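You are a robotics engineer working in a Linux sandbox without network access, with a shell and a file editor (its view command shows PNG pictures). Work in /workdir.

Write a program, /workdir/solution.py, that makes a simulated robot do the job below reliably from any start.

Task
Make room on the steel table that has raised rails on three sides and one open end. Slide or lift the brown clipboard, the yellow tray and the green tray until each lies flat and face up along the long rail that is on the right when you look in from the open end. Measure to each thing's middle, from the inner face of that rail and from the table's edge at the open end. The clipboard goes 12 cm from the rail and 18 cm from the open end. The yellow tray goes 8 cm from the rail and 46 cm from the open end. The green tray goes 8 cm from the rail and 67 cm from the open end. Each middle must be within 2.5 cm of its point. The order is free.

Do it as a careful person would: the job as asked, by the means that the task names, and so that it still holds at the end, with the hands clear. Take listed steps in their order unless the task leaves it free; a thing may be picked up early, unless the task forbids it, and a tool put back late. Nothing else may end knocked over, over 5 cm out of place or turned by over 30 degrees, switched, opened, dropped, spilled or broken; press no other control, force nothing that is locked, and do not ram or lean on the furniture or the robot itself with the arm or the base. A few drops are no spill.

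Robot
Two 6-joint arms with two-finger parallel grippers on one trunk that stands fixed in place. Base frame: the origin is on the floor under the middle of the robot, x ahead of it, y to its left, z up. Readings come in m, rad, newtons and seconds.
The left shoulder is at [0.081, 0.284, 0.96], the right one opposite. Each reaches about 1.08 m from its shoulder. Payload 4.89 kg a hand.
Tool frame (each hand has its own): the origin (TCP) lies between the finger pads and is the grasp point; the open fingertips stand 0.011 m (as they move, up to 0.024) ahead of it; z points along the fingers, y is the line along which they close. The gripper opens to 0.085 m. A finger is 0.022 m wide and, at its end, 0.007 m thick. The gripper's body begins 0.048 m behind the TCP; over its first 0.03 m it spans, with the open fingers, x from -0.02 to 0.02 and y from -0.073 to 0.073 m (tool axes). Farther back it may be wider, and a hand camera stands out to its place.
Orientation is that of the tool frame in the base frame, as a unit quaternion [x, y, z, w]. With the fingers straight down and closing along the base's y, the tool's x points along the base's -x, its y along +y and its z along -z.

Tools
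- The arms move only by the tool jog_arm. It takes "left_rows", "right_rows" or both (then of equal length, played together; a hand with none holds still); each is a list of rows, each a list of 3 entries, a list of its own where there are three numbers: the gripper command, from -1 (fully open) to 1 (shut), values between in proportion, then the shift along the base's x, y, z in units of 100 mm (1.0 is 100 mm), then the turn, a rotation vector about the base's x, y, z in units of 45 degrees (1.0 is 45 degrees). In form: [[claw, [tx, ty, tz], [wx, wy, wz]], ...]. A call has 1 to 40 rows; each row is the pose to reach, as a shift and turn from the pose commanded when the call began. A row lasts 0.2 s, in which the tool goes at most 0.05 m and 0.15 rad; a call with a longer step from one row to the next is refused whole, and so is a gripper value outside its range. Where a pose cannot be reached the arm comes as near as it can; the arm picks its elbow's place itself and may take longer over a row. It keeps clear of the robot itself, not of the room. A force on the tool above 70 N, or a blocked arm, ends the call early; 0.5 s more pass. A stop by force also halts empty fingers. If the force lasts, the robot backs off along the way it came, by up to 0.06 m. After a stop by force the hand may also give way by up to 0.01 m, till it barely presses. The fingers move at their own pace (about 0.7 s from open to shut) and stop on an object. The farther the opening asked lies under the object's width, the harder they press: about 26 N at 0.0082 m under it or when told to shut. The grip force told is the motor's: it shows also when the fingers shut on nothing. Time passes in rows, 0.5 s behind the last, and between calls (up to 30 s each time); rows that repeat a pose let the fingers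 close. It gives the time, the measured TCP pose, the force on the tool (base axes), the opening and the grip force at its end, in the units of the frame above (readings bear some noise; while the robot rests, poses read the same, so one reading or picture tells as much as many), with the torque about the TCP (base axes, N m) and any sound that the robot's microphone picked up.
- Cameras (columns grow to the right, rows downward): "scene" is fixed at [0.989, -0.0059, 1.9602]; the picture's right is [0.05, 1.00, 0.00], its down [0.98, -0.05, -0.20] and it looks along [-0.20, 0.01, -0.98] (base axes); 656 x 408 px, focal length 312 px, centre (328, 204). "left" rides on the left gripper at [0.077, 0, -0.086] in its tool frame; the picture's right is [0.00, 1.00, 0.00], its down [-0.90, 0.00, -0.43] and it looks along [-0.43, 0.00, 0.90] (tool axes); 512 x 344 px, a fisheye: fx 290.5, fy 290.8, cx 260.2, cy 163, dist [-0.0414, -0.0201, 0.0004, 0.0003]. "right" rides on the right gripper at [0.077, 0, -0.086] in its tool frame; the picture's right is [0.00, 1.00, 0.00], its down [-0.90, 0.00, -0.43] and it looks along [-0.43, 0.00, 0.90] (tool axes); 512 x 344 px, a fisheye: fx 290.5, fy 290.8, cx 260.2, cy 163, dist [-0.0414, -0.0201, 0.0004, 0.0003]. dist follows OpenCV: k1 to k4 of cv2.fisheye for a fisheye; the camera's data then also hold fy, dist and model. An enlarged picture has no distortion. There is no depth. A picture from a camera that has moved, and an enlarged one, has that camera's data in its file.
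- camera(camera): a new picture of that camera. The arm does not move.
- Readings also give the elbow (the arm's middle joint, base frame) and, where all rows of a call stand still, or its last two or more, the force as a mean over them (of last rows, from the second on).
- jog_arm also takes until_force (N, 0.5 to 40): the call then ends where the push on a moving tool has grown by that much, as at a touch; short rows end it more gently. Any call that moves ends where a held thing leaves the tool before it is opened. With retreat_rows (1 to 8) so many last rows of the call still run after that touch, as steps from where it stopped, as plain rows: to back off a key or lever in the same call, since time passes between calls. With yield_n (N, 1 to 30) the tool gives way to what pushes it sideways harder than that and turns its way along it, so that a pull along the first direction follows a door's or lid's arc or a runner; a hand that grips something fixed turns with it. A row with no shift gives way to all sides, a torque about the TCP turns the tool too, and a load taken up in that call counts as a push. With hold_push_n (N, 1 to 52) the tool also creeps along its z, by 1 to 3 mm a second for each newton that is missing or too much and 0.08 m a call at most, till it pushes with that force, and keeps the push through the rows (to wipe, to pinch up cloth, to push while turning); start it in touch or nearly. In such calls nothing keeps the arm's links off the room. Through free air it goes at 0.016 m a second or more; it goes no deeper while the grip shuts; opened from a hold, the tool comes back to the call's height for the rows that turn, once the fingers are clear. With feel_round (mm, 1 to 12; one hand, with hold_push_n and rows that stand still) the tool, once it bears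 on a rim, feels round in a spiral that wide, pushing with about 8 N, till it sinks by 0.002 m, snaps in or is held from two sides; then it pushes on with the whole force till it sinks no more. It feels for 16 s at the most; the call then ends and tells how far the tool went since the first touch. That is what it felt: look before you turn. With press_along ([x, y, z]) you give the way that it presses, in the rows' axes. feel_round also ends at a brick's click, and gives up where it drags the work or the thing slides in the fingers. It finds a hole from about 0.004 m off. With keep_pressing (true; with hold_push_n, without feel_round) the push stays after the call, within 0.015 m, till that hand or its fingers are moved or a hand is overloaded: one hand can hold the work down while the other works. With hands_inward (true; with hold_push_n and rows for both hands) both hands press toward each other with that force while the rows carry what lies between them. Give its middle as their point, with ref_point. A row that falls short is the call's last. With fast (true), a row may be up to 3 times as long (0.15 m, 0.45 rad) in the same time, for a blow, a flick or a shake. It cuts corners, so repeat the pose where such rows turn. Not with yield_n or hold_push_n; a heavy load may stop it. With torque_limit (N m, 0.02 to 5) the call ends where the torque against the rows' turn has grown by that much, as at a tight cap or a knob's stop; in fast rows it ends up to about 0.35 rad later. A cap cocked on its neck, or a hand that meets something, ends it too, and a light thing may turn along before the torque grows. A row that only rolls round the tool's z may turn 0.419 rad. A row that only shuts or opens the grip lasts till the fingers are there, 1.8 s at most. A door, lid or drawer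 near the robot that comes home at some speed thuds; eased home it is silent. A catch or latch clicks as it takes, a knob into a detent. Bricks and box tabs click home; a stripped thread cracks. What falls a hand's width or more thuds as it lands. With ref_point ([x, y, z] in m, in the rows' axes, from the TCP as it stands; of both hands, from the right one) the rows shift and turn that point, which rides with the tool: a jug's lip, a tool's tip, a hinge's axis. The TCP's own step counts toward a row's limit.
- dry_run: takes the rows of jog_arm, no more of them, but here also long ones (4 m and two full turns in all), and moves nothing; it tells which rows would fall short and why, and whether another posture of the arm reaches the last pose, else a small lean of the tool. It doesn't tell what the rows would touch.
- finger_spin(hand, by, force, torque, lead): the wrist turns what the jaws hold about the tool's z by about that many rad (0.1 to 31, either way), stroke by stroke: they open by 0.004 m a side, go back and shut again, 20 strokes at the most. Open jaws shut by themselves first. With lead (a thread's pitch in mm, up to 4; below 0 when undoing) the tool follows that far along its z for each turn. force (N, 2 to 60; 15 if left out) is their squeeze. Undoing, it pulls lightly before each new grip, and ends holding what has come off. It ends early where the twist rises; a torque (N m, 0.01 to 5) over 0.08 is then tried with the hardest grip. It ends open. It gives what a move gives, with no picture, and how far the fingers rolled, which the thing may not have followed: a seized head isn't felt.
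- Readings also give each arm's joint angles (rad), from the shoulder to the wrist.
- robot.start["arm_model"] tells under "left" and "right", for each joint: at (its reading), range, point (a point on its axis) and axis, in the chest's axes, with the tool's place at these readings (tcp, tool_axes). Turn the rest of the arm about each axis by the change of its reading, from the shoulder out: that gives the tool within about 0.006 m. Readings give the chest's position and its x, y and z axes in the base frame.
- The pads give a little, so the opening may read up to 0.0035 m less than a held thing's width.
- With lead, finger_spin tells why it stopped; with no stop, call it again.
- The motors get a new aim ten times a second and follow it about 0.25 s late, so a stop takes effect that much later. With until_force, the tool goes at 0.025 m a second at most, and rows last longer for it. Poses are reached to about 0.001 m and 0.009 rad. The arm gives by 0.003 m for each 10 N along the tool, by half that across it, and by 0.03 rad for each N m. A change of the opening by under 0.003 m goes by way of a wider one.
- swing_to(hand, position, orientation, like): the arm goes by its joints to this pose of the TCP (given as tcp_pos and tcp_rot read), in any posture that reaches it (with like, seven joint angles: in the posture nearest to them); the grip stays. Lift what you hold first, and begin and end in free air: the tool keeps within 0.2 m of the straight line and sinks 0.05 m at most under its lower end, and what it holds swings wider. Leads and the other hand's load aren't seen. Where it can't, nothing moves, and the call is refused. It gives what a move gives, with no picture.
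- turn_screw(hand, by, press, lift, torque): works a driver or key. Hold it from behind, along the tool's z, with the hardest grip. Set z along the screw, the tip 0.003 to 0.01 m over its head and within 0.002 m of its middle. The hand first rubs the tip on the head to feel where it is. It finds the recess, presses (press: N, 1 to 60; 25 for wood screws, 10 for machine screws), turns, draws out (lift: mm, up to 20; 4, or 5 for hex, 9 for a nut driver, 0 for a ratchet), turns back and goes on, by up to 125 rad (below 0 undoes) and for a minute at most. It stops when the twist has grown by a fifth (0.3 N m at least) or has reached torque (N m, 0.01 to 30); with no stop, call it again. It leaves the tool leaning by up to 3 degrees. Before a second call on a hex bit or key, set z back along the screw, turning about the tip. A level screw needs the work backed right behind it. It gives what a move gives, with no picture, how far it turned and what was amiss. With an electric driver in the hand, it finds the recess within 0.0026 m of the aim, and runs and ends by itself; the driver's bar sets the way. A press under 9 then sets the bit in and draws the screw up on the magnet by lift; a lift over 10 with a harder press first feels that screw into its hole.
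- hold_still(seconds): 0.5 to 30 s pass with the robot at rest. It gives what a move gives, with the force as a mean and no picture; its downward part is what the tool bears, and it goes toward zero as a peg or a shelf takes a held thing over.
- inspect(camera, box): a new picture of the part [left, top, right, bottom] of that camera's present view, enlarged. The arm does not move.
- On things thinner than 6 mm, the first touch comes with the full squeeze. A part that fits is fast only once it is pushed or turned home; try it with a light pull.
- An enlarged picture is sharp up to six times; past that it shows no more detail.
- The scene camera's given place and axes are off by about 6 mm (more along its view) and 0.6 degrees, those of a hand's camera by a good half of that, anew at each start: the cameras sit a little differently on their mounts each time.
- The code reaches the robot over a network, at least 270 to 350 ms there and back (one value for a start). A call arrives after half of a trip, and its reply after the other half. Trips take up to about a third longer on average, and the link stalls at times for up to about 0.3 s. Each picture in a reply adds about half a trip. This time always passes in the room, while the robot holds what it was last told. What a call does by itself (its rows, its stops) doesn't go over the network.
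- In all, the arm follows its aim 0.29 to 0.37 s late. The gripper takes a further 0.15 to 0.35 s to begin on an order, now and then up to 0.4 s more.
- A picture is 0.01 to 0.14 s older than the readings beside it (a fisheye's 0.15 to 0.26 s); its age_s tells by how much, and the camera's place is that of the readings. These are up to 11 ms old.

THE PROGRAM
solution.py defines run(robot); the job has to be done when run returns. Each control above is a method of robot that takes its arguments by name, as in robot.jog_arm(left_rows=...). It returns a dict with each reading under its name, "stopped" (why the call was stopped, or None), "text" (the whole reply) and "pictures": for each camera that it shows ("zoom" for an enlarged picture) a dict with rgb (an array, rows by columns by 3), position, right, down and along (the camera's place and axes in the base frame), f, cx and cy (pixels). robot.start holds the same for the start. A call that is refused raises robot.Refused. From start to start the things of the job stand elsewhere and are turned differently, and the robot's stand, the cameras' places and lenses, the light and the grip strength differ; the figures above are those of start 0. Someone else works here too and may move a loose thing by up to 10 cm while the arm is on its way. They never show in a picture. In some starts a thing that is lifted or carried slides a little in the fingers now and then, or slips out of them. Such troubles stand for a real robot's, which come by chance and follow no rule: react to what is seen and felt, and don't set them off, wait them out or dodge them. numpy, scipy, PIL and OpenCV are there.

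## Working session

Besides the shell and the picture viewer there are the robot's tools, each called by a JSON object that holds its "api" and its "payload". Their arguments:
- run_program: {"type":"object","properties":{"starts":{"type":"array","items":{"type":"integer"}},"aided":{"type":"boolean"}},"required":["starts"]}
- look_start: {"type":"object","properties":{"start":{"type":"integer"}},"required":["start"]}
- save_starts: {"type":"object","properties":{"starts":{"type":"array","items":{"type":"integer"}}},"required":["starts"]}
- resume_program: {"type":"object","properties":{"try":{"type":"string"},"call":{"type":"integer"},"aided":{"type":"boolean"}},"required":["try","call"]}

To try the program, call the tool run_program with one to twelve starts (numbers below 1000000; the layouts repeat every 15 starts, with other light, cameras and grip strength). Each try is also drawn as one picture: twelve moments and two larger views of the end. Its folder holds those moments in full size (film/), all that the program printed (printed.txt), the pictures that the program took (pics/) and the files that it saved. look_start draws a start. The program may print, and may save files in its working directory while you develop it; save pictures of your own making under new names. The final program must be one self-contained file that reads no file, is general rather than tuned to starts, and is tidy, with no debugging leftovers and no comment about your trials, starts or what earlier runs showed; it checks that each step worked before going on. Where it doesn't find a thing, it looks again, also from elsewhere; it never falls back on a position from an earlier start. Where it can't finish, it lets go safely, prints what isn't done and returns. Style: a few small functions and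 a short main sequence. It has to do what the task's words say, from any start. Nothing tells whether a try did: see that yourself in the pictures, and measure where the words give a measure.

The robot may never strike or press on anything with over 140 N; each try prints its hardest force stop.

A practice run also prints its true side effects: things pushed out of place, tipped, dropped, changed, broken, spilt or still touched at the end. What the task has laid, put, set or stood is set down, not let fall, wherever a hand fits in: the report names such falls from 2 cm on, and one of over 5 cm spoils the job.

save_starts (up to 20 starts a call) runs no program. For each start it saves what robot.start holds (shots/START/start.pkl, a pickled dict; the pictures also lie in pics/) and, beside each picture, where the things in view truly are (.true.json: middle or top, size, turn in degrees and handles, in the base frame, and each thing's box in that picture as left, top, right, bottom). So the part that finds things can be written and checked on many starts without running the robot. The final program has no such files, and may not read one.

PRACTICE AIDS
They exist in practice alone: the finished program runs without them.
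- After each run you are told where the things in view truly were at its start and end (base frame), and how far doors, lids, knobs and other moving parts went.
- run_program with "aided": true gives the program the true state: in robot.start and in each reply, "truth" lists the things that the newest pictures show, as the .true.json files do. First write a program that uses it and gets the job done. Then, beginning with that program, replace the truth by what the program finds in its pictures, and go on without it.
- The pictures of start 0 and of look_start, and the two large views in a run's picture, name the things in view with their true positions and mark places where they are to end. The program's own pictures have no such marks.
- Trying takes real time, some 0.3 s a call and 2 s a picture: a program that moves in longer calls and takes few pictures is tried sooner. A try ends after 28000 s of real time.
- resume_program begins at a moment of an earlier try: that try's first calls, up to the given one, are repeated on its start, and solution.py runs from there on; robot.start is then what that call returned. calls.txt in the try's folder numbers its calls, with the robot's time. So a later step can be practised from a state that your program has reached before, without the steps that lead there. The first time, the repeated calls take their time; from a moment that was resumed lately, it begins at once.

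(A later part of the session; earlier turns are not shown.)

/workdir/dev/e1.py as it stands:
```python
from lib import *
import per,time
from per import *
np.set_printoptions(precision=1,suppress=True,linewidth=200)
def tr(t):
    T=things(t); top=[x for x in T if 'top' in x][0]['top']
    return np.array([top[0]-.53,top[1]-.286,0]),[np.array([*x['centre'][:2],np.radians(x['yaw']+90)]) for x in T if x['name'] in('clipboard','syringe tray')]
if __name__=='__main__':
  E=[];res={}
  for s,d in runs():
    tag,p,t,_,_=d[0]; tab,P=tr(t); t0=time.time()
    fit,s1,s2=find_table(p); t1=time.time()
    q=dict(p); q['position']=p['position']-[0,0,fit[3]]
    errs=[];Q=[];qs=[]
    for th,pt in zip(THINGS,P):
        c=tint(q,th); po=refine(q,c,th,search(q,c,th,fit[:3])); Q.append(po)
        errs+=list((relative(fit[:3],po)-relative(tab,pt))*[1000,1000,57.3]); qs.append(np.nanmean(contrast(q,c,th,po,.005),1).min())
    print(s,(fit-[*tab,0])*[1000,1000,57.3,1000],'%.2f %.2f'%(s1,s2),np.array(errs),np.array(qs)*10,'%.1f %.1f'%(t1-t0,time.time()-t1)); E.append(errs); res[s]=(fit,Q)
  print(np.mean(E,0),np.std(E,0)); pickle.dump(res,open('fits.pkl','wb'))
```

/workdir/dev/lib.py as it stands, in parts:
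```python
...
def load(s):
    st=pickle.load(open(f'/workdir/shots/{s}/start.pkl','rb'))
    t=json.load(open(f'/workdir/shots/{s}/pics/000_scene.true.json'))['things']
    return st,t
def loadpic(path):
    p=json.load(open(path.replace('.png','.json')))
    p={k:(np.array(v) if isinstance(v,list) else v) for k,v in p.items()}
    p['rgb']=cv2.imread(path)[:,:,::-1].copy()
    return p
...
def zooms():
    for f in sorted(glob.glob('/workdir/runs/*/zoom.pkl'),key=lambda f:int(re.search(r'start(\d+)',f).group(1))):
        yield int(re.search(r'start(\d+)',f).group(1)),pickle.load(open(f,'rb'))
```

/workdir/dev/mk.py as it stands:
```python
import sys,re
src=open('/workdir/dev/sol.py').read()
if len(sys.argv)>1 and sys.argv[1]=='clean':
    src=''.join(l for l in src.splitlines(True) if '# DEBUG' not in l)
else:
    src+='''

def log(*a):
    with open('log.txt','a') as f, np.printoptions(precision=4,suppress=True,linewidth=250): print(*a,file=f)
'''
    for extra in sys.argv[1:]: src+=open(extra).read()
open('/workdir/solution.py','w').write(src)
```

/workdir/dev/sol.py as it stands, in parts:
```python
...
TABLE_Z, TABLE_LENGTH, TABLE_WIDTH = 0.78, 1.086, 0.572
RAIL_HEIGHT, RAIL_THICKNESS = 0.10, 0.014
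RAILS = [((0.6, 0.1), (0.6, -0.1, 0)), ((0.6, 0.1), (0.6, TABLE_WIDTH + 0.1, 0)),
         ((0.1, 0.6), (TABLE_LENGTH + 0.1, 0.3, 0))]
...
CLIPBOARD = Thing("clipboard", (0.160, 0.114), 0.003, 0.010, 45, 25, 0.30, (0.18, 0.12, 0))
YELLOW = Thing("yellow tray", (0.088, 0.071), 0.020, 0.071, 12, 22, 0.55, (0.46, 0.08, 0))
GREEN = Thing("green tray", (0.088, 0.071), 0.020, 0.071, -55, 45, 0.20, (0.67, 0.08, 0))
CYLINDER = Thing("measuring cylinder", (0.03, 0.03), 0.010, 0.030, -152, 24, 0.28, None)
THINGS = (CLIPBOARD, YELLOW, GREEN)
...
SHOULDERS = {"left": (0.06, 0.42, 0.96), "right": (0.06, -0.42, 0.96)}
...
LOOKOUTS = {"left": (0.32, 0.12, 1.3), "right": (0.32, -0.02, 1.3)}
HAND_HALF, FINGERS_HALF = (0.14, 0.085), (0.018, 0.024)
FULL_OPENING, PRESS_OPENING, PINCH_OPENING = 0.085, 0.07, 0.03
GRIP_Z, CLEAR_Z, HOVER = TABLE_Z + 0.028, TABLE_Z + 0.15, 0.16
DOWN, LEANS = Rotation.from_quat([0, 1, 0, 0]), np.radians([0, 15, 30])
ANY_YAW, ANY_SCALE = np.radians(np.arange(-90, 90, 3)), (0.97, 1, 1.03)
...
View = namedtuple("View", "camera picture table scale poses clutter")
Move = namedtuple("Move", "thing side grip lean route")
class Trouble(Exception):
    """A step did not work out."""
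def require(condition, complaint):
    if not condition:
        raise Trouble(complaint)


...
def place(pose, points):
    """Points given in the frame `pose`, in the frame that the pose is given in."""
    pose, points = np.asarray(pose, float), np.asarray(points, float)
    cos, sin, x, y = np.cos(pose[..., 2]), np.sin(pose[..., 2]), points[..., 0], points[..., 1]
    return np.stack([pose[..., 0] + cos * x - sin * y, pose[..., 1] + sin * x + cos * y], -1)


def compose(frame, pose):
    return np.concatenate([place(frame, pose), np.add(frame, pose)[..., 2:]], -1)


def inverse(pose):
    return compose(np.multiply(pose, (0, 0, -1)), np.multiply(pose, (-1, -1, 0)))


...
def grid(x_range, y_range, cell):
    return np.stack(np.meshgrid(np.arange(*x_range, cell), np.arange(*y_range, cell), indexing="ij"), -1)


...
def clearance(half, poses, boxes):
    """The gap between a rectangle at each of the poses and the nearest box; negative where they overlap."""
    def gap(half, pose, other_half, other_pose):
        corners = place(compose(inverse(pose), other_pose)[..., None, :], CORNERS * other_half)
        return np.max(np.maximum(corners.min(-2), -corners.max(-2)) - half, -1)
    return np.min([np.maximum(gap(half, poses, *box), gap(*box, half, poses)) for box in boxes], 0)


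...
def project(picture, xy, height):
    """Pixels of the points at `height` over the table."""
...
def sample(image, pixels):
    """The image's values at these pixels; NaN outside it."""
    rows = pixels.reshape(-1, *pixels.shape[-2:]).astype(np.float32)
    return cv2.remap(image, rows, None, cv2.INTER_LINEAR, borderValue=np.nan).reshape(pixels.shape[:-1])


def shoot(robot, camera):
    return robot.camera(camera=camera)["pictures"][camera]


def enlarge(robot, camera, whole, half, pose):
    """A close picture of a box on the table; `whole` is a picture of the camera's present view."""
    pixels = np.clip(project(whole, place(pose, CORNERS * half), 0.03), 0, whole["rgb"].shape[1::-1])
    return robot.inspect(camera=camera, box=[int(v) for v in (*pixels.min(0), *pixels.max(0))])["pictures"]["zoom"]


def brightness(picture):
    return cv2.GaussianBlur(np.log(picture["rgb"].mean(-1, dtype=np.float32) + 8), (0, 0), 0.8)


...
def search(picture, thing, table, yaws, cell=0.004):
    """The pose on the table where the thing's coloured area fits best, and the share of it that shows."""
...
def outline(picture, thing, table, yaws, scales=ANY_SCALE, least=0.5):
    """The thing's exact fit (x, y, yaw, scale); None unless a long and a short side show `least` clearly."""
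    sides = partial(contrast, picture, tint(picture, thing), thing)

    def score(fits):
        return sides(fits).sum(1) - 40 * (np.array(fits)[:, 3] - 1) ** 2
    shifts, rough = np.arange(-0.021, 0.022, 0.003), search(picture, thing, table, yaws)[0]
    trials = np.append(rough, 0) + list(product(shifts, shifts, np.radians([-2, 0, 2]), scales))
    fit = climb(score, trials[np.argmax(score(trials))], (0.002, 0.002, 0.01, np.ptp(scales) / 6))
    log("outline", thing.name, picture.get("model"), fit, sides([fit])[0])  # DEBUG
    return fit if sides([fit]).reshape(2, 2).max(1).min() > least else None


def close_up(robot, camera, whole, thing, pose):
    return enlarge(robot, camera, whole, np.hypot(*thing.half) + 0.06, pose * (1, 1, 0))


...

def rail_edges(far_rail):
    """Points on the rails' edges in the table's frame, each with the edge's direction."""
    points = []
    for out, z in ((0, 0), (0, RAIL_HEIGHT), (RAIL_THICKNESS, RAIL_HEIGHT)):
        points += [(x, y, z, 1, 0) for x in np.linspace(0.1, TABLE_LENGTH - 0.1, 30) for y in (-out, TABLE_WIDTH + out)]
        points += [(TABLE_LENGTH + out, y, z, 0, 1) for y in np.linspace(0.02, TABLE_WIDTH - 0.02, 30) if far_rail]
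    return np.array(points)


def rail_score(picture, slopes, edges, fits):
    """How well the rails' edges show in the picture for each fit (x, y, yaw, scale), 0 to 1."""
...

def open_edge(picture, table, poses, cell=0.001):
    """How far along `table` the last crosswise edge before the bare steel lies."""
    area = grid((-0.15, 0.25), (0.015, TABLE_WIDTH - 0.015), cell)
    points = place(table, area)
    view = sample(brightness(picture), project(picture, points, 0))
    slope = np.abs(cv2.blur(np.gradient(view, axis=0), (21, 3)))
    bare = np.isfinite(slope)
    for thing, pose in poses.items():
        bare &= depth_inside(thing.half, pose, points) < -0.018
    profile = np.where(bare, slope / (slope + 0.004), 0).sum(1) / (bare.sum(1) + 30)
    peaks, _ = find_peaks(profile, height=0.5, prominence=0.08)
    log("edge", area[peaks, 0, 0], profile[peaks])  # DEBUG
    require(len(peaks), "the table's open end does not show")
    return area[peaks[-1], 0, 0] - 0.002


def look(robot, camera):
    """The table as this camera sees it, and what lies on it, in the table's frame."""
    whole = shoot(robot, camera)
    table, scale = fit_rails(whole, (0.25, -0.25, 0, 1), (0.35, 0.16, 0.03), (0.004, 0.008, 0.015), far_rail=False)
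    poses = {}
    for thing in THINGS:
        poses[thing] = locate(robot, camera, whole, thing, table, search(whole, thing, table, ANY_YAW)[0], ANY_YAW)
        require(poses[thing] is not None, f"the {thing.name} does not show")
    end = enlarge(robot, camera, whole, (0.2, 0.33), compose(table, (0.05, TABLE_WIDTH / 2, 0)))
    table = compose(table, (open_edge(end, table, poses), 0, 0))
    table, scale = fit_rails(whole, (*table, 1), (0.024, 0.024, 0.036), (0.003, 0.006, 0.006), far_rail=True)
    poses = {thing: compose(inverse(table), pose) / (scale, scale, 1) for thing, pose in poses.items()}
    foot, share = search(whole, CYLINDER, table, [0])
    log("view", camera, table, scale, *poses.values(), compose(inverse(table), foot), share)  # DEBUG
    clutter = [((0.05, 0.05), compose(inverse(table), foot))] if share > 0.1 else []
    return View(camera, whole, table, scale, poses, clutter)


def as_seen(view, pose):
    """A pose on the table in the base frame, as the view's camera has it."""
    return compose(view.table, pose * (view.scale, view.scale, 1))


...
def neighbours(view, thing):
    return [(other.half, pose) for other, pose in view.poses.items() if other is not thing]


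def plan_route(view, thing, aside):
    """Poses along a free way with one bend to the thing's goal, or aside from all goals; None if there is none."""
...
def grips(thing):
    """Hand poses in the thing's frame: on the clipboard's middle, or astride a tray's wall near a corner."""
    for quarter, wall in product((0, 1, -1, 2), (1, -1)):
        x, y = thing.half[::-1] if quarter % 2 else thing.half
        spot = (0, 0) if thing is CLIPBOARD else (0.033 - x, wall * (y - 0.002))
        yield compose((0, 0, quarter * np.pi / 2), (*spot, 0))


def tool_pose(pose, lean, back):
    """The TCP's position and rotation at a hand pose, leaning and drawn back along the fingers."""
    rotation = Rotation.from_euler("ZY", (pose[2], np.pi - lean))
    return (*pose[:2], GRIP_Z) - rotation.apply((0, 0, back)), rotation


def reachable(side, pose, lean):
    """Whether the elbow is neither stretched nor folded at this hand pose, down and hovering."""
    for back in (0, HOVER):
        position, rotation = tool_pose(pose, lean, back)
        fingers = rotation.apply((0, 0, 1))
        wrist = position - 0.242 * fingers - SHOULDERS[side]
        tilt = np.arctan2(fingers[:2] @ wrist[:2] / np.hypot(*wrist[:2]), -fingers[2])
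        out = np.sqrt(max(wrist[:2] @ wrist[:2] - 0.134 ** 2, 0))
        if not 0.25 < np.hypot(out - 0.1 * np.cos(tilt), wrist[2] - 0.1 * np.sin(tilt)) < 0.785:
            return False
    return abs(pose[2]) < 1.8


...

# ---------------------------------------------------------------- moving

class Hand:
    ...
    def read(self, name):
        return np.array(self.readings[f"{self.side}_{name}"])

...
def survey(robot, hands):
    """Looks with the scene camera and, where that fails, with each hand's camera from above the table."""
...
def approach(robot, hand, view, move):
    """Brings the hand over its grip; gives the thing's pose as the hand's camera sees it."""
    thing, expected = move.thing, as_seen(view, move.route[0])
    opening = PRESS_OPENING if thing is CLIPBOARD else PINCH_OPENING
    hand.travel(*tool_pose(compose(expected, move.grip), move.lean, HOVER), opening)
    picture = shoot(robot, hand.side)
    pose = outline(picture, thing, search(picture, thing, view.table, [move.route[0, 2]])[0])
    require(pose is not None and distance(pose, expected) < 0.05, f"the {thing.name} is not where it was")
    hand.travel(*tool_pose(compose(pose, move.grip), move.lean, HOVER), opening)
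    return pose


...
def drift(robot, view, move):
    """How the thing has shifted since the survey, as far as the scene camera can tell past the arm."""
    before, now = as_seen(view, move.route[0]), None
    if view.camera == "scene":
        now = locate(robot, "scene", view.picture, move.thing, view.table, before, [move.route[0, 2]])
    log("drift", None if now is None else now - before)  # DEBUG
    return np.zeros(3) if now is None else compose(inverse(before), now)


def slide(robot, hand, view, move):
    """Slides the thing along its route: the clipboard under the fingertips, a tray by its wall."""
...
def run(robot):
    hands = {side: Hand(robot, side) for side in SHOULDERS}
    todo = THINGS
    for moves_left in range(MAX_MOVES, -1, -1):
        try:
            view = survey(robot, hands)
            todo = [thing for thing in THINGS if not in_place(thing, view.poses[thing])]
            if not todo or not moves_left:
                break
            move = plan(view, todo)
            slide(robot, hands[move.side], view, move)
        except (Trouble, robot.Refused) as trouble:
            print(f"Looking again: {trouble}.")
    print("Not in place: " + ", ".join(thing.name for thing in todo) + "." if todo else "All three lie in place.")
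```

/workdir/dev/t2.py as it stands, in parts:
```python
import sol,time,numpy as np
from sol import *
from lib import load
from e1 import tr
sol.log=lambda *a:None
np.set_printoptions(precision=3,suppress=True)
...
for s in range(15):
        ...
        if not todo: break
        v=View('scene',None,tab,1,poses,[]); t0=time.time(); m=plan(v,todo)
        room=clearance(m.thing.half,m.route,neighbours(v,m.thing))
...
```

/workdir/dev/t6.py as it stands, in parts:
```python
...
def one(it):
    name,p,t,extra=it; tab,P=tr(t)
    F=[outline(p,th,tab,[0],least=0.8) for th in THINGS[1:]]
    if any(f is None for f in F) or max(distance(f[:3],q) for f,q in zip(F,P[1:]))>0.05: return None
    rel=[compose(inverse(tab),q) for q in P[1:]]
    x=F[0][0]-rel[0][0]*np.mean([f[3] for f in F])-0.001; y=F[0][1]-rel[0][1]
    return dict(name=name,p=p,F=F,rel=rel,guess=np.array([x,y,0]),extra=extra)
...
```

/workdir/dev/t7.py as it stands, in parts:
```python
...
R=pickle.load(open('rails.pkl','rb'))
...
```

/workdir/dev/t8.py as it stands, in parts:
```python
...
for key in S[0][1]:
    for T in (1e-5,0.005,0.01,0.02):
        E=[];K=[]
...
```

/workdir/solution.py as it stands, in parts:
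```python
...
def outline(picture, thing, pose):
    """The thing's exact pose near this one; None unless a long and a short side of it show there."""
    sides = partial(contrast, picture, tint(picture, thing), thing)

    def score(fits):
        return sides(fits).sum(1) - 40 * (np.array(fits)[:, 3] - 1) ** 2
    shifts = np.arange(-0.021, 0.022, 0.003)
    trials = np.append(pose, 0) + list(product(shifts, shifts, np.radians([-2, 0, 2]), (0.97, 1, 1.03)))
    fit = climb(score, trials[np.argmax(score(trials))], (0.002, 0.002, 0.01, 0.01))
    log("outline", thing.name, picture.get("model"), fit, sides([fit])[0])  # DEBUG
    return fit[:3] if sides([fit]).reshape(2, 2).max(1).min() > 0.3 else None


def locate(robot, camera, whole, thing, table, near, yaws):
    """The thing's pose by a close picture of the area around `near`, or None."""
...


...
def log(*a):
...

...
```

```bash
cd /workdir/dev; sed -i 's/least=0.8/least=0.45/' t6.py; python3 t6.py; time python3 t7.py; sed -i 's/for T in (1e-5,0.005,0.01,0.02)/for T in (1e-5,0.01)/' t8.py; python3 t8.py | sed 's/np.float64//g; s/[()]//g'
```

```text
108 108
0.5, 0, 0.02 1e-05 v mean [-0.6  0.1] sd [1.7 2. ] worst ['p3', 8.4, 'u133', 5.1, 'u121', 4.9, 'u156', 4.9] scale 7.1 sd 4.2
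0.5, 0, 0.02 0.01 v mean [-0.5  0.1] sd [1.3 1.5] worst ['u133', 4.7, 'u126', 4.5, 'u156', 4.0, 'p20', 3.8] scale 7.1 sd 3.9
0.5, 0, 0.06 1e-05 v mean [-0.2  0.4] sd [1.7 2. ] worst ['p3', 8.4, 'u133', 5.1, 'u121', 4.9, 'u156', 4.9] scale 7.4 sd 4.2
0.5, 0, 0.06 0.01 v mean [-0.2  0.5] sd [1.2 1.5] worst ['u133', 4.6, 'u126', 4.5, 'u156', 4.1, 'p20', 3.7] scale 7.2 sd 3.8
0.5, 0.7, 0.02 1e-05 v mean [-0.5  0.2] sd [1.6 1.7] worst ['u131', 5.7, 's32', 5.2, 'u134', 4.9, 'u105', 4.3] scale 6.5 sd 4.1
0.5, 0.7, 0.02 0.01 v mean [-0.7  0.2] sd [1.  1.2] worst ['s32', 4.2, 'u126', 3.8, 'u130', 3.4, 'z158', 3.1] scale 5.8 sd 4.1
0.5, 0.7, 0.06 1e-05 v mean [-0.1  0.4] sd [1.3 1.6] worst ['u156', 4.9, 'u134', 4.9, 'u105', 4.3, 'u121', 4.0] scale 7.0 sd 4.1
0.5, 0.7, 0.06 0.01 v mean [-0.3  0.4] sd [1.  1.2] worst ['s32', 4.1, 'u126', 3.8, 'z6', 3.1, 'p6', 3.0] scale 6.3 sd 3.9
0.5, 1.0, 0.02 1e-05 v mean [-0.3  0.6] sd [1.7 1.6] worst ['z158', 5.9, 's32', 5.2, 'u134', 4.9, 'u105', 4.3] scale 5.5 sd 4.8
0.5, 1.0, 0.02 0.01 v mean [-0.6  0.5] sd [1.1 1.3] worst ['s32', 5.0, 'u130', 3.6, 'u126', 3.5, 'z158', 3.5] scale 4.8 sd 4.4
0.5, 1.0, 0.06 1e-05 v mean [-0.1  0.6] sd [1.5 1.5] worst ['s32', 5.2, 'u134', 4.9, 'u105', 4.3, 'u156', 3.9] scale 6.1 sd 4.4
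0.5, 1.0, 0.06 0.01 v mean [-0.3  0.6] sd [1.1 1.3] worst ['s32', 5.0, 'u126', 3.6, 'z6', 3.4, 'u102', 3.4] scale 5.3 sd 4.1
0.8, 0, 0.02 1e-05 v mean [-0.3  0.4] sd [2.1 2. ] worst ['u129', 7.9, 'u156', 6.8, 'z117', 6.2, 'u121', 6.0] scale 6.6 sd 4.5
0.8, 0, 0.02 0.01 v mean [-0.4  0.5] sd [1.5 1.6] worst ['u126', 4.7, 'u156', 4.6, 'u105', 4.4, 'u104', 4.0] scale 6.2 sd 4.2
0.8, 0, 0.06 1e-05 v mean [0.1 0.8] sd [2. 2.] worst ['p5', 8.6, 'u129', 7.9, 'u156', 6.8, 'u121', 6.0] scale 6.6 sd 4.4
0.8, 0, 0.06 0.01 v mean [0.1 0.9] sd [1.4 1.6] worst ['u105', 5.0, 'u156', 5.0, 'p5', 5.0, 'u121', 4.5] scale 6.5 sd 4.0
0.8, 0.7, 0.02 1e-05 v mean [-0.1  0.6] sd [1.7 1.6] worst ['u105', 5.3, 's32', 5.2, 'u156', 4.8, 'u134', 4.8] scale 6.3 sd 4.2
0.8, 0.7, 0.02 0.01 v mean [-0.5  0.5] sd [1.2 1.4] worst ['s32', 5.0, 'u134', 4.0, 'u156', 3.8, 'u126', 3.8] scale 5.4 sd 4.1
0.8, 0.7, 0.06 1e-05 v mean [0.3 0.9] sd [1.6 1.6] worst ['u156', 6.8, 's32', 5.2, 'u134', 4.9, 'u105', 4.3] scale 6.6 sd 4.1
0.8, 0.7, 0.06 0.01 v mean [-0.1  0.8] sd [1.2 1.4] worst ['s32', 5.0, 'u156', 4.3, 'u134', 4.2, 'z6', 4.0] scale 5.9 sd 4.0
0.8, 1.0, 0.02 1e-05 v mean [-0.3  0.8] sd [1.8 1.8] worst ['u130', 7.2, 'u156', 6.0, 'u105', 5.3, 's32', 5.2] scale 5.3 sd 4.3
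0.8, 1.0, 0.02 0.01 v mean [-0.4  0.8] sd [1.4 1.5] worst ['s32', 5.5, 'u102', 4.4, 'u134', 4.3, 'u104', 4.2] scale 4.6 sd 4.4
0.8, 1.0, 0.06 1e-05 v mean [0.1 0.9] sd [1.7 1.7] worst ['u105', 5.3, 's32', 5.2, 'u130', 5.2, 'p21', 5.1] scale 6.0 sd 4.4
0.8, 1.0, 0.06 0.01 v mean [-0.1  1. ] sd [1.4 1.5] worst ['s32', 5.6, 'u102', 5.0, 'u134', 4.6, 'u156', 4.2] scale 5.0 sd 4.2
real	1m36.242s
user	2m47.568s
sys	0m12.577s
```

```bash
cd /workdir/dev; cat > t9.py <<'E'
from t7 import *
def one(r):
    p=r['p']; res={}
    for bl in (0.5,0.8):
        g=np.gradient(cv2.GaussianBlur(np.log(p['rgb'].mean(-1,dtype=np.float32)+8),(0,0),bl))
        for far,dx in ((False,0),(False,.06),(True,.007),(True,-.007)):
            trials=np.append(r['guess'],1)+D+(dx,0,0,0)
            s=rail_score(p,g,rail_edges(far),trials)
            for T in (0.01,0.015):
                w=np.exp((s-s.max())/T); res[bl,far,dx,T]=w@trials/w.sum()
    return res
with Pool(2) as pool: S=pool.map(one,R)
for key in S[0]:
    E=[];K=[]
    for r,res in zip(R,S):
        f=res[key]; Q=[compose(inverse(f[:3]),F[:3])/f[3] for F in r['F']]
        E.append([(a-q)[1]*1000 for a,q in zip(Q,r['rel'])]); K.append(((Q[1][0]-Q[0][0])/(r['rel'][1][0]-r['rel'][0][0])-1)*1000 if r['rel'][1][0]-r['rel'][0][0]>.2 else np.nan)
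    E=np.array(E);K=np.array(K); m=np.abs(E).max(1); o=np.argsort(-m)[:4]
    print(key,'v mean',E.mean(0),'sd',E.std(0),'worst',[(R[i]['name'],round(m[i],1)) for i in o],'len err %.1f sd %.1f max %.1f'%(np.nanmean(K),np.nanstd(K),np.nanmax(abs(K))))
E
python3 t9.py | sed 's/np.float64//g; s/[()]//g'
```

```text
0.5, False, 0, 0.01 v mean [-0.4 -0.4] sd [1.1 1.6] worst ['u152', 8.1, 'u104', 5.8, 'u147', 5.0, 'u126', 4.1] len err -1.2 sd 4.0 max 12.8
0.5, False, 0, 0.015 v mean [-0.4 -0.2] sd [1.1 1.7] worst ['u104', 6.7, 'u152', 6.5, 'u147', 4.7, 'u126', 3.9] len err 0.2 sd 4.3 max 12.0
0.5, False, 0.06, 0.01 v mean [-0.5 -0.5] sd [1.  1.3] worst ['z104', 4.4, 's104', 4.3, 'u104', 4.0, 'u126', 4.0] len err -1.1 sd 3.9 max 14.2
0.5, False, 0.06, 0.015 v mean [-0.5 -0.3] sd [1.1 1.6] worst ['u104', 5.9, 'z104', 5.4, 's104', 5.4, 'u126', 3.9] len err 0.2 sd 4.1 max 12.7
0.5, True, 0.007, 0.01 v mean [-0.3  1.4] sd [3.2 3.9] worst ['u152', 12.0, 'p10', 10.4, 's36', 10.4, 'p14', 9.2] len err 11.6 sd 5.3 max 23.0
0.5, True, 0.007, 0.015 v mean [-0.4  1.4] sd [2.7 3.4] worst ['u152', 10.9, 's36', 9.4, 'p10', 9.3, 'p14', 8.3] len err 12.0 sd 4.5 max 21.3
0.5, True, -0.007, 0.01 v mean [-0.6 -0.7] sd [0.9 1.1] worst ['u133', 3.9, 'u126', 3.2, 'u105', 2.9, 'u112', 2.9] len err 0.0 sd 3.5 max 9.5
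0.5, True, -0.007, 0.015 v mean [-0.6 -0.5] sd [0.8 1.1] worst ['u133', 3.4, 'u126', 3.2, 'u112', 2.5, 'p20', 2.5] len err 0.2 sd 3.6 max 8.9
0.8, False, 0, 0.01 v mean [-0.2  0.2] sd [1.4 2. ] worst ['u104', 10.2, 'z104', 5.9, 'u128', 5.8, 's104', 5.8] len err 0.1 sd 5.4 max 14.8
0.8, False, 0, 0.015 v mean [-0.2  0.4] sd [1.4 2. ] worst ['u104', 9.1, 'z104', 6.8, 's104', 6.8, 'u128', 5.6] len err 2.0 sd 5.7 max 16.7
0.8, False, 0.06, 0.01 v mean [-0.2  0.1] sd [1.3 1.9] worst ['u104', 8.4, 's104', 6.4, 'z104', 6.4, 'u128', 5.6] len err 0.3 sd 5.0 max 13.6
0.8, False, 0.06, 0.015 v mean [-0.2  0.3] sd [1.4 2. ] worst ['u104', 8.2, 's104', 7.1, 'z104', 7.0, 'u128', 5.3] len err 2.0 sd 5.3 max 14.8
0.8, True, 0.007, 0.01 v mean [-0.   1.8] sd [3.  3.6] worst ['u152', 10.1, 's36', 9.5, 's104', 9.1, 'z104', 9.1] len err 12.3 sd 4.6 max 20.2
0.8, True, 0.007, 0.015 v mean [-0.2  1.7] sd [2.6 3.2] worst ['u152', 8.9, 's36', 8.7, 's104', 8.7, 'z104', 8.6] len err 12.5 sd 4.3 max 19.9
0.8, True, -0.007, 0.01 v mean [-0.4 -0.3] sd [0.9 1.2] worst ['u105', 3.9, 'u112', 3.0, 'u126', 2.8, 'u156', 2.7] len err 0.3 sd 3.6 max 11.3
0.8, True, -0.007, 0.015 v mean [-0.4 -0.2] sd [0.9 1.2] worst ['u105', 3.6, 'u104', 3.3, 'u156', 3.0, 'u126', 3.0] len err 0.5 sd 3.7 max 10.5
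```

```bash
cd /workdir/dev; python3 - <<'E'
s=open('sol.py').read()
a=s.index('def rail_edges('); b=s.index('def open_edge(')
s=s[:a]+'''def rail_score(picture, fits):
    """How well the long rails' edges show in the picture for each fit (x, y, yaw, scale), 0 to 1."""
    edges = np.array([(x, y, z) for out, z in ((0, 0), (0, RAIL_HEIGHT), (RAIL_THICKNESS, RAIL_HEIGHT))
                      for y in (-out, TABLE_WIDTH + out) for x in np.linspace(0.1, TABLE_LENGTH - 0.1, 30)])
    fits, slopes = fits[:, None], np.gradient(brightness(picture, 0.5))
    a, b = (project(picture, place(fits, points), points[..., 2])
            for points in (edges * fits[..., 3:], edges * fits[..., 3:] + (0.002, 0, 0)))
    way = (b - a) / (np.linalg.norm(b - a, axis=-1, keepdims=True) + 1e-9)
    across = np.abs(sample(slopes[1], a) * way[..., 1] - sample(slopes[0], a) * way[..., 0])
    return np.nan_to_num(across / (across + 0.02), nan=0.45).mean(-1)


def find_rails(picture):
    """The table's pose, except for its place lengthwise, and its apparent scale."""
    fit = (0.28, -0.25, 0, 1)
    for spans, steps, softness in (((0.35, 0.16, 0.03), (0.004, 0.008, 0.015), 1e-6),
                                   ((0.03, 0.024, 0.036), (0.002, 0.004, 0.006), 0.01)):
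        offsets = list(product([0], *(np.arange(-a, a + b / 2, b) for a, b in zip(spans, steps))))
        trials = np.add((*fit[:3], 1), offsets)
        scores = np.concatenate([rail_score(picture, part) for part in np.array_split(trials, 10)])
        fit = np.average(trials, 0, np.exp((scores - scores.max()) / softness))
    log("rails", fit, scores.max())  # DEBUG
    require(scores.max() > 0.55, "the rails do not show")
    return fit[:3], fit[3]


'''+s[b:]
s=s.replace('''def brightness(picture):
    return cv2.GaussianBlur(np.log(picture["rgb"].mean(-1, dtype=np.float32) + 8), (0, 0), 0.8)''','''def brightness(picture, blur):
    return cv2.GaussianBlur(np.log(picture["rgb"].mean(-1, dtype=np.float32) + 8), (0, 0), blur)''')
s=s.replace('view = sample(brightness(picture), ','view = sample(brightness(picture, 0.8), ')
a=s.index('def look('); b=s.index('def as_seen(')
s=s[:a]+'''def look(robot, camera):
    """The table as this camera sees it, and what lies on it, in the table's frame."""
    whole = shoot(robot, camera)
    table, scale = find_rails(whole)
    poses = {}
    for thing in THINGS:
        close = close_up(robot, camera, whole, thing, search(whole, thing, table, ANY_YAW)[0])
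        poses[thing] = outline(close, thing, table, ANY_YAW)
        require(poses[thing] is not None, f"the {thing.name} does not show")
    end = enlarge(robot, camera, whole, (0.2, 0.33), compose(table, (0.02, TABLE_WIDTH / 2, 0)))
    table = compose(table, (open_edge(end, table, poses), 0, 0))
    poses = {thing: compose(inverse(table), pose) / (scale, scale, 1) for thing, pose in poses.items()}
    foot, share = search(whole, CYLINDER, table, [0])
    clutter = [((0.05, 0.05), compose(inverse(table), foot))] if share > 0.1 else []
    log("view", camera, table, scale, *poses.values(), compose(inverse(table), foot), share)  # DEBUG
    return View(camera, whole, table, scale, poses, clutter)


'''+s[b:]
s=s.replace("area = grid((-0.15, 0.25), (0.015","area = grid((-0.18, 0.22), (0.015")
s=s.replace("    return fit if sides([fit])","    return fit[:3] if sides([fit])").replace("The thing's exact fit (x, y, yaw, scale); None","The thing's exact pose; None")
s=s.replace('''    picture = shoot(robot, hand.side)
    pose = outline(picture, thing, search(picture, thing, view.table, [move.route[0, 2]])[0])
''','''    pose = outline(shoot(robot, hand.side), thing, view.table, [move.route[0, 2]], least=0.15)
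''')
s=s.replace('''        now = locate(robot, "scene", view.picture, move.thing, view.table, before, [move.route[0, 2]])
''','''        close = close_up(robot, "scene", view.picture, move.thing, before)
        now = outline(close, move.thing, view.table, [move.route[0, 2]], scales=[view.scale])
''')
# reach and grip choice
a=s.index('def reachable('); b=s.index('# ---------------------------------------------------------------- moving')
s=s[:a]+'''def stretch(side, poses, lean):
    """The distance that upper arm and forearm span at these hand poses: the greater of down and hovering."""
    spans = []
    for back in (0, HOVER):
        positions, rotations = tool_pose(poses, lean, back)
        fingers = rotations.apply((0, 0, 1))
        x, y, z = (positions - 0.242 * fingers - SHOULDERS[side]).T
        tilt = np.arctan2((fingers[:, 0] * x + fingers[:, 1] * y) / np.hypot(x, y), -fingers[:, 2])
        out = np.sqrt(np.maximum(x ** 2 + y ** 2 - 0.134 ** 2, 0))
        spans.append(np.hypot(out - 0.1 * np.cos(tilt), z - 0.1 * np.sin(tilt)))
    return np.max(spans, 0)


def moves_along(view, thing, route):
    """Each way to hold the thing, with as much of the route as the hand can follow and a merit."""
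    for grip, lean, side in product(grips(thing), LEANS, SHOULDERS):
        hand = compose(route, grip)
        spans = stretch(side, compose(view.table, hand), lean)
        count = np.cumprod((clearance(HAND_HALF, hand, RAILS + view.clutter) > 0)
                           & (clearance(FINGERS_HALF, hand, neighbours(view, thing)) > 0)
                           & (spans > 0.3) & (spans < 0.84) & (np.abs(hand[:, 2]) < 1.8)).sum()
        if count and np.abs(route[count - 1] - route[0]).max() > 0.008:
            merit = count - 10 * lean ** 2 - 200 * max(spans[:count].max() - 0.77, 0)
            yield Move(thing, side, grip, lean, route[:count]), merit


def plan(view, todo, failed):
    """The best move toward a goal or, where all are blocked, out of the way; grips that failed count less."""
    for aside in (False, True):
        routes = {thing: plan_route(view, thing, aside) for thing in todo}
        moves = [(move, merit - 4 * failed.count(move[:4])) for thing, route in routes.items() if route is not None
                 for move, merit in moves_along(view, thing, route)]
        if moves:
            return max(moves, key=lambda pair: pair[1])[0]
    raise Trouble("no thing has a free way within reach")


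'''+s[b:]
s=s.replace('''        yield compose((0, 0, quarter * np.pi / 2), (*spot, 0))''','''        yield tuple(compose((0, 0, quarter * np.pi / 2), (*spot, 0)))''')
s=s.replace('(0.033 - x,','(0.028 - x,').replace('np.radians([0, 15, 30])','np.radians([0, 15, 30, 40])')
s=s.replace('''    rotation = Rotation.from_euler("ZY", (pose[2], np.pi - lean))
    return (*pose[:2], GRIP_Z) - rotation.apply((0, 0, back)), rotation''','''    rotation = Rotation.from_rotvec(pose * (0, 0, 1)) * Rotation.from_rotvec((0, -lean, 0)) * DOWN
    return pose * (1, 1, 0) + (0, 0, GRIP_Z) - rotation.apply((0, 0, back)), rotation''')
s=s.replace('''    todo = THINGS
    for moves_left''','''    todo, failed = THINGS, []
    for moves_left''').replace('''            move = plan(view, todo)
            slide(robot, hands[move.side], view, move)
''','''            move = plan(view, todo, failed)
            failed.append(move[:4])
            slide(robot, hands[move.side], view, move)
            failed.pop()
''')
open('sol.py','w').write(s)
E
cat > t10.py <<'E'
"""Replay look() on stored pictures."""
import sol,numpy as np,glob,pickle,re,sys,os,json
from sol import *
from e1 import tr
from lib import zooms,loadpic,load
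from multiprocessing import Pool
LOG=[]; sol.log=lambda *a:LOG.append(a)
np.set_printoptions(precision=1,suppress=True,linewidth=220)
class Fake:
    def __init__(s,pics): s.pics=list(pics)
    def camera(s,camera): return {'pictures':{camera:s.pics.pop(0)}}
    def inspect(s,camera,box): return {'pictures':{'zoom':s.pics.pop(0)}}
items=[]
for f in sorted(glob.glob('/workdir/runs/*/survey.pkl')):
    D=pickle.load(open(f,'rb'))
    for cam in ('scene','left'): d=D[cam]; items.append((cam+re.search(r'start(\d+)',f).group(1),[d['whole'],*[d[t.name] for t in THINGS],d['end']],D['truth']))
for s,d in zooms(): items.append((f'z{s}',[d['whole'],d['clip'],d['whole'],d['whole'],d['end']],d['truth']))
for d in sorted(glob.glob('/workdir/runs/01[01]_*')):
    s=int(re.search(r'start(\d+)',d).group(1)); f=[x for x in sorted(glob.glob(d+'/pics/*.png')) if '/000_' not in x][:5]
    items.append((f'r{s}',[loadpic(x) for x in f],load(s)[1]))
def one(it):
    name,pics,t=it; tab,P=tr(t); LOG.clear()
    try: v=look(Fake(pics),'scene')
    except Trouble as e: return name,str(e)
    E=np.array([(v.poses[th]-compose(inverse(tab),p))*(1000,1000,57.3) for th,p in zip(THINGS,P)])
    e=[l for l in LOG if l[0]=='edge'][0]
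    return name,E.T.ravel(),np.round([l for l in LOG if l[0]=='rails'][0][2],2),((e[1]-e[1][-1])*1000)[-3:],(e[2]*10)[-3:]
with Pool(2) as p: R=p.map(one,items)
for r in sorted(R,key=lambda r:r[0][0]):
    if isinstance(r[1],str) or np.abs(r[1][:6]).max()>5: print(*r)
for k in 'l','srz':
    E=np.array([r[1] for r in R if r[0][0] in k and not isinstance(r[1],str)]); print(k,len(E),E.mean(0),E.std(0),'min score',min(r[2] for r in R if r[0][0] in k and len(r)>2))
E
time python3 t10.py
```

```text
left104 [-2.3 -4.2 -5.5 -1.4  0.1 -1.2  0.2  0.2  0.1] 0.66 [-35.  -4.   0.] [8.9 7.3 8.6]
left33 [-1.5 -3.8 -6.4  1.1  0.8  0.3 -0.2 -0.2 -0.1] 0.68 [-91. -84.   0.] [6.8 8.6 8.5]
left34 [-2.6 -4.6 -6.4 -2.6  0.  -0.7  0.3  0.5  0.3] 0.69 [-36.   0.] [8.8 8.3]
left37 [-2.8 -4.  -5.4 -1.4  0.2 -0.8  0.1  0.1  0.2] 0.64 [-42. -34.   0.] [6.5 9.1 8.8]
left7 [-1.6 -3.8 -7.6 -1.3  0.3 -0.6  0.   0.4  0. ] 0.72 [-41. -33.   0.] [8.1 9.1 8.9]
r7 [ -9.3 -10.6 -11.6  -1.   -0.1  -0.5   0.1   0.1   0.1] 0.8 [-30. -10.   0.] [7.4 9.2 5.8]
scene104 [-5.6 -3.4 -1.8  2.9  1.7  2.5 -0.2 -0.2 -0.1] 0.72 [-21.  -7.   0.] [9.1 8.3 5.1]
scene32 [-6.7 -7.5 -8.2 -0.6  0.1  1.4  0.2  0.1  0.1] 0.81 [-60.  -3.   0.] [9.  8.3 7. ]
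scene35 [-5.  -6.3 -6.2 -4.1 -2.4 -2.5  0.1  0.1  0.1] 0.76 [-124.   -5.    0.] [9.1 8.4 6.9]
scene39 [-7.4 -6.6 -6.5 -0.2  0.2  0.4  0.1  0.1  0.1] 0.79 [-23.  -9.   0.] [6.9 9.3 6.1]
scene7 [ -8.2  -9.6 -10.5  -0.9  -0.1  -0.4   0.    0.1   0.1] 0.8 [-23.  -9.   0.] [7.2 9.2 5.9]
z4 [-4.5 -5.2 -5.2 -1.2 -0.6  0.1 -0.   0.   0.1] 0.81 [-24.  -5.   0.] [8.9 8.3 5.4]
z6 [-2.8 -5.9 -6.9 -1.9 -0.2 -0.4  0.3  0.3  0.1] 0.77 [-103.  -61.    0.] [9.2 9.1 8.4]
z124 [ -6.9 -10.8 -11.6  -1.5  -1.3  -3.   -0.   -0.2   0.4] 0.74 [-16.  -6.   0.] [8.9 8.6 6. ]
z144 [-6.  -7.2 -7.2  0.5 -0.1 -0.5 -0.  -0.1 -0.1] 0.76 [-20.  -5.   0.] [9.2 8.9 7. ]
z147 [ 0.1  4.3  5.5  4.   2.   4.  -0.   0.2  0.1] 0.7 [-101.  -65.    0.] [9.1 9.1 6.7]
z158 [-0.9 -5.6 -5.8 -0.9 -1.1 -1.6 -0.2 -0.1  0.1] 0.79 [-97. -66.   0.] [9.  9.2 8.6]
z159 [-5.7 -6.9 -7.   0.8 -0.3 -0.4 -0.1 -0.1  0. ] 0.78 [-22.  -5.   0.] [9.2 8.6 5.4]
l 12 [-1.5 -3.2 -4.2 -1.5  0.1 -1.   0.   0.1 -0. ] [1.  1.1 2.3 1.  0.5 0.5 0.1 0.2 0.2] min score 0.63
srz 38 [-2.4 -2.7 -2.9 -0.6 -0.3 -0.3  0.   0.   0.1] [3.  3.7 3.9 1.9 1.4 1.7 0.1 0.1 0.1] min score 0.68
real	4m6.639s
user	5m25.756s
sys	0m25.538s
```

```bash
cd /workdir/dev; python3 - <<'E'
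s=open('sol.py').read()
s=s.replace('''    return area[peaks[-1], 0, 0] - 0.002
''','''    last = peaks[peaks > peaks[-1] - 0.012 / cell]
    return area[last[np.argmax(profile[last])], 0, 0] - 0.002
''').replace('"""How far along `table` the last crosswise edge before the bare steel lies."""','"""How far along `table` the last clear crosswise edge before the bare steel lies."""')
open('sol.py','w').write(s)
E
time python3 t10.py; sed -i 's/plan(v,todo)/plan(v,todo,[])/' t2.py; python3 t2.py | sed 's/  */ /g; s/np.float64//g' | grep green | cut -c1-150
```

```text
left104 [-2.3 -4.2 -5.5 -1.4  0.1 -1.2  0.2  0.2  0.1] 0.66 [-35.  -4.   0.] [8.9 7.3 8.6]
left33 [-1.5 -3.8 -6.4  1.1  0.8  0.3 -0.2 -0.2 -0.1] 0.68 [-91. -84.   0.] [6.8 8.6 8.5]
left34 [-2.6 -4.6 -6.4 -2.6  0.  -0.7  0.3  0.5  0.3] 0.69 [-36.   0.] [8.8 8.3]
left37 [-2.8 -4.  -5.4 -1.4  0.2 -0.8  0.1  0.1  0.2] 0.64 [-42. -34.   0.] [6.5 9.1 8.8]
left7 [-1.6 -3.8 -7.6 -1.3  0.3 -0.6  0.   0.4  0. ] 0.72 [-41. -33.   0.] [8.1 9.1 8.9]
scene104 [ 1.3  3.5  5.2  2.9  1.7  2.5 -0.2 -0.2 -0.1] 0.72 [-21.  -7.   0.] [9.1 8.3 5.1]
scene32 [-3.6 -4.5 -5.1 -0.6  0.1  1.4  0.2  0.1  0.1] 0.81 [-60.  -3.   0.] [9.  8.3 7. ]
z6 [-2.8 -5.9 -6.9 -1.9 -0.2 -0.4  0.3  0.3  0.1] 0.77 [-103.  -61.    0.] [9.2 9.1 8.4]
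z104 [ 1.3  3.4  5.1  3.1  0.8  1.7 -0.1  0.  -0. ] 0.72 [-20.  -6.   0.] [9.2 8.4 5.9]
z124 [-0.9 -4.9 -5.7 -1.5 -1.3 -3.  -0.  -0.2  0.4] 0.74 [-16.  -6.   0.] [8.9 8.6 6. ]
z147 [ 0.1  4.3  5.5  4.   2.   4.  -0.   0.2  0.1] 0.7 [-101.  -65.    0.] [9.1 9.1 6.7]
z158 [-0.9 -5.6 -5.8 -0.9 -1.1 -1.6 -0.2 -0.1  0.1] 0.79 [-97. -66.   0.] [9.  9.2 8.6]
l 12 [-1.5 -3.2 -4.2 -1.5  0.1 -1.   0.   0.1 -0. ] [1.  1.1 2.3 1.  0.5 0.5 0.1 0.2 0.2] min score 0.63
srz 38 [-0.5 -0.9 -1.1 -0.6 -0.3 -0.3  0.   0.   0.1] [1.6 2.6 3.  1.9 1.4 1.7 0.1 0.1 0.1] min score 0.68
real	3m3.062s
user	4m54.391s
sys	0m20.627s
Traceback (most recent call last):
  File "/workdir/dev/t2.py", line 7, in <module>
    print(tool_pose((0,0,0),0,0)[1].as_quat(), tool_pose((0,0,.3),.3,.1)[1].apply([0,0,1]),tool_pose((0,0,.3),.3,.1)[0])
          ~~~~~~~~~^^^^^^^^^^^^^
  File "/workdir/dev/sol.py", line 301, in tool_pose
    rotation = Rotation.from_rotvec(pose * (0, 0, 1)) * Rotation.from_rotvec((0, -lean, 0)) * DOWN
                                    ~~~~~^~~~~~~~~~~
TypeError: can't multiply sequence by non-int of type 'tuple'
```

```bash
cd /workdir; sed -n 48,60p runs/011_start3/calls.txt | cut -c1-100
```

```text
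48 157.2 s jog_arm
49 158.7 s jog_arm
50 158.9 s camera
51 162.1 s inspect
52 163.3 s inspect
53 164.5 s inspect
54 165.4 s inspect
55 168.6 s jog_arm
56 170.1 s jog_arm
57 170.3 s camera
58 173.4 s inspect
59 174.8 s inspect
60 175.9 s inspect
```

```bash
cd /workdir/dev; sed -i '/^print(tool_pose/d' t2.py; python3 t2.py | sed 's/  */ /g; s/np.float64//g' | grep green | cut -c1-130; python3 mk.py
```

```text
 green tray left ((-0.06), (0.06899999999999999), (0.0)) 30 38 [0.766 0.338 0. ] [0.755 0.3 0. ] [0.67 0.083 0. ] room 0.130 0.034
 green tray left ((-0.06), (0.06899999999999999), (0.0)) 15 38 [0.725 0.32 0. ] [0.705 0.25 0. ] [0.67 0.083 0. ] room 0.095 0.034
 green tray left ((-0.06), (-0.06899999999999999), (0.0)) 30 31 [0.66 0.487 0. ] [0.665 0.285 0. ] [0.668 0.162 0. ] room 0.232 0.
 green tray left ((-0.06), (0.06899999999999999), (0.0)) 15 38 [0.668 0.162 0. ] [0.68 0.15 0. ] [0.67 0.083 0. ] room 0.032 0.032
 green tray left ((-0.06), (0.06899999999999999), (0.0)) 30 38 [0.792 0.273 0. ] [0.78 0.25 0. ] [0.67 0.083 0. ] room 0.156 0.034
 green tray left ((-0.06), (0.06899999999999999), (0.0)) 15 38 [0.577 0.41 0. ] [0.655 0.3 0. ] [0.67 0.083 0. ] room 0.149 0.023 
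 green tray left ((-0.06), (0.06899999999999999), (0.0)) 15 38 [0.601 0.414 0. ] [0.655 0.3 0. ] [0.67 0.083 0. ] room 0.173 0.023
 green tray left ((-0.06), (0.06899999999999999), (0.0)) 30 38 [0.755 0.403 0. ] [0.755 0.4 0. ] [0.67 0.083 0. ] room 0.178 0.034
 green tray left ((-0.06), (0.06899999999999999), (0.0)) 15 38 [0.757 0.291 0. ] [0.755 0.275 0. ] [0.67 0.083 0. ] room 0.121 0.0
 green tray left ((-0.06), (0.06899999999999999), (0.0)) 15 38 [0.698 0.412 0. ] [0.68 0.325 0. ] [0.67 0.083 0. ] room 0.187 0.03
 green tray left ((-0.06), (0.06899999999999999), (0.0)) 15 38 [0.8 0.256 0. ] [0.78 0.225 0. ] [0.67 0.083 0. ] room 0.164 0.034 
 green tray left ((-0.06), (0.06899999999999999), (0.0)) 15 38 [0.683 0.379 0. ] [0.68 0.325 0. ] [0.67 0.083 0. ] room 0.154 0.03
 green tray left ((-0.06), (0.06899999999999999), (0.0)) 15 38 [0.731 0.258 0. ] [0.73 0.25 0. ] [0.67 0.083 0. ] room 0.095 0.034
 green tray left ((-0.06), (0.06899999999999999), (0.0)) 15 38 [0.624 0.331 0. ] [0.655 0.275 0. ] [0.67 0.083 0. ] room 0.106 0.0
 green tray left ((-0.06), (0.06899999999999999), (0.0)) 30 38 [0.722 0.294 0. ] [0.705 0.25 0. ] [0.67 0.083 0. ] room 0.086 0.03
 green tray left ((-0.06), (-0.06899999999999999), (0.0)) 15 32 [0.613 0.451 0. ] [0.655 0.325 0. ] [0.665 0.164 0. ] room 0.185 0
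 green tray left ((-0.06), (0.06899999999999999), (0.0)) 15 38 [0.665 0.164 0. ] [0.68 0.15 0. ] [0.67 0.083 0. ] room 0.029 0.029
```

{"api": "resume_program", "payload": {"try": "011_start3", "call": 49}}

```text
start 3: the program ran to its end; ended at 328 s after 91 calls; force stops 0; side effects: none; picture: runs/013_start3/film.png
truly, at the start (base frame, m): clipboard middle [0.452, 0.144, 0.789], turned -90.0 degrees; collecting table top [0.78, 0.055, 0.78], turned -90.0 degrees; syringe tray middle [0.782, -0.021, 0.79], turned -90.0 degrees; syringe tray middle [1.042, 0.042, 0.79], turned -90.0 degrees
truly, at the end (base frame, m): clipboard middle [0.426, -0.102, 0.789], turned -90.0 degrees; collecting table top [0.78, 0.055, 0.78], turned -90.0 degrees; syringe tray middle [0.713, -0.144, 0.79], turned -91.0 degrees; syringe tray middle [1.124, 0.077, 0.79], turned -90.0 degrees
Looking again: no thing has a free way within reach.
Looking again: no thing has a free way within reach.
Looking again: no thing has a free way within reach.
Looking again: no thing has a free way within reach.
Looking again: no thing has a free way within reach.
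Looking again: no thing has a free way within reach.
Looking again: no thing has a free way within reach.
Looking again: no thing has a free way within reach.
Looking again: no thing has a free way within reach.
Looking again: no thing has a free way within reach.
Looking again: no thing has a free way within reach.
Looking again: no thing has a free way within reach.
Not in place: green tray.
```

```bash
cd /workdir/dev; grep view ../runs/013_start3/log.txt | head -1; cat > t11.py <<'E'
import sol
from sol import *
np.set_printoptions(precision=3,suppress=True)
v=View('scene',None,np.array([.231,-.226,-.01]),.994,{CLIPBOARD:np.array([.18,.125,0]),YELLOW:np.array([.465,.083,0]),GREEN:np.array([.877,.305,.005])},[((.05,.05),(.992,.44,0))])
r=plan_route(v,GREEN,False); print('route',None if r is None else r[[0,18,-1]])
for g in list(grips(GREEN))[:2]:
  for lean in LEANS[2:]:
    for side in SHOULDERS:
        h=compose(r,g); print(np.array(g),round(np.degrees(lean)),side,'span %.3f'%stretch(side,compose(v.table,h),lean)[0],'cylinder gap %.3f'%clearance(HAND_HALF,h,v.clutter)[0])
E
python3 t11.py
```

```text
view scene [ 0.231  -0.226  -0.0109] 0.9931517075506272 [0.1809 0.1222 0.0087] [ 0.4695  0.0814 -0.0061] [0.8769 0.3044 0.0078] [0.992 0.44  0.   ] 0.5988337993621826
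route [[0.877 0.305 0.005]
 [0.78  0.2   0.   ]
 [0.67  0.083 0.   ]]
[-0.06   0.069  0.   ] 30 left span 0.817 cylinder gap -0.015
[-0.06   0.069  0.   ] 30 right span 0.936 cylinder gap -0.015
[-0.06   0.069  0.   ] 40 left span 0.793 cylinder gap -0.015
[-0.06   0.069  0.   ] 40 right span 0.915 cylinder gap -0.015
[-0.06  -0.069  0.   ] 30 left span 0.867 cylinder gap 0.069
[-0.06  -0.069  0.   ] 30 right span 0.869 cylinder gap 0.069
[-0.06  -0.069  0.   ] 40 left span 0.845 cylinder gap 0.069
[-0.06  -0.069  0.   ] 40 right span 0.846 cylinder gap 0.069
```

```bash
cd /workdir/dev; python3 - <<'E'
s=open('sol.py').read()
s=s.replace('''        hand = compose(route, grip)
        spans''','''        hand = compose(route, grip)
        body = compose(hand, (-0.13 * np.sin(lean), 0, 0))
        spans''').replace('clearance(HAND_HALF, hand, RAILS','clearance(HAND_HALF, body, RAILS').replace('HAND_HALF, FINGERS_HALF = (0.14, 0.085)','HAND_HALF, FINGERS_HALF = (0.135, 0.085)')
open('sol.py','w').write(s)
E
python3 mk.py
```

```text
(no output)
```

{"api": "resume_program", "payload": {"try": "011_start3", "call": 49}}

```text
start 3: the program ran to its end; ended at 230 s after 24 calls; force stops 0; side effects: none; picture: runs/014_start3/film.png
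truly, at the start (base frame, m): clipboard middle [0.452, 0.144, 0.789], turned -90.0 degrees; collecting table top [0.78, 0.055, 0.78], turned -90.0 degrees; syringe tray middle [0.782, -0.021, 0.79], turned -90.0 degrees; syringe tray middle [1.042, 0.042, 0.79], turned -90.0 degrees
truly, at the end (base frame, m): clipboard middle [0.426, -0.102, 0.789], turned -90.0 degrees; collecting table top [0.78, 0.055, 0.78], turned -90.0 degrees; syringe tray middle [0.713, -0.144, 0.79], turned -91.0 degrees; syringe tray middle [0.919, -0.145, 0.79], turned -90.0 degrees
All three lie in place.
```

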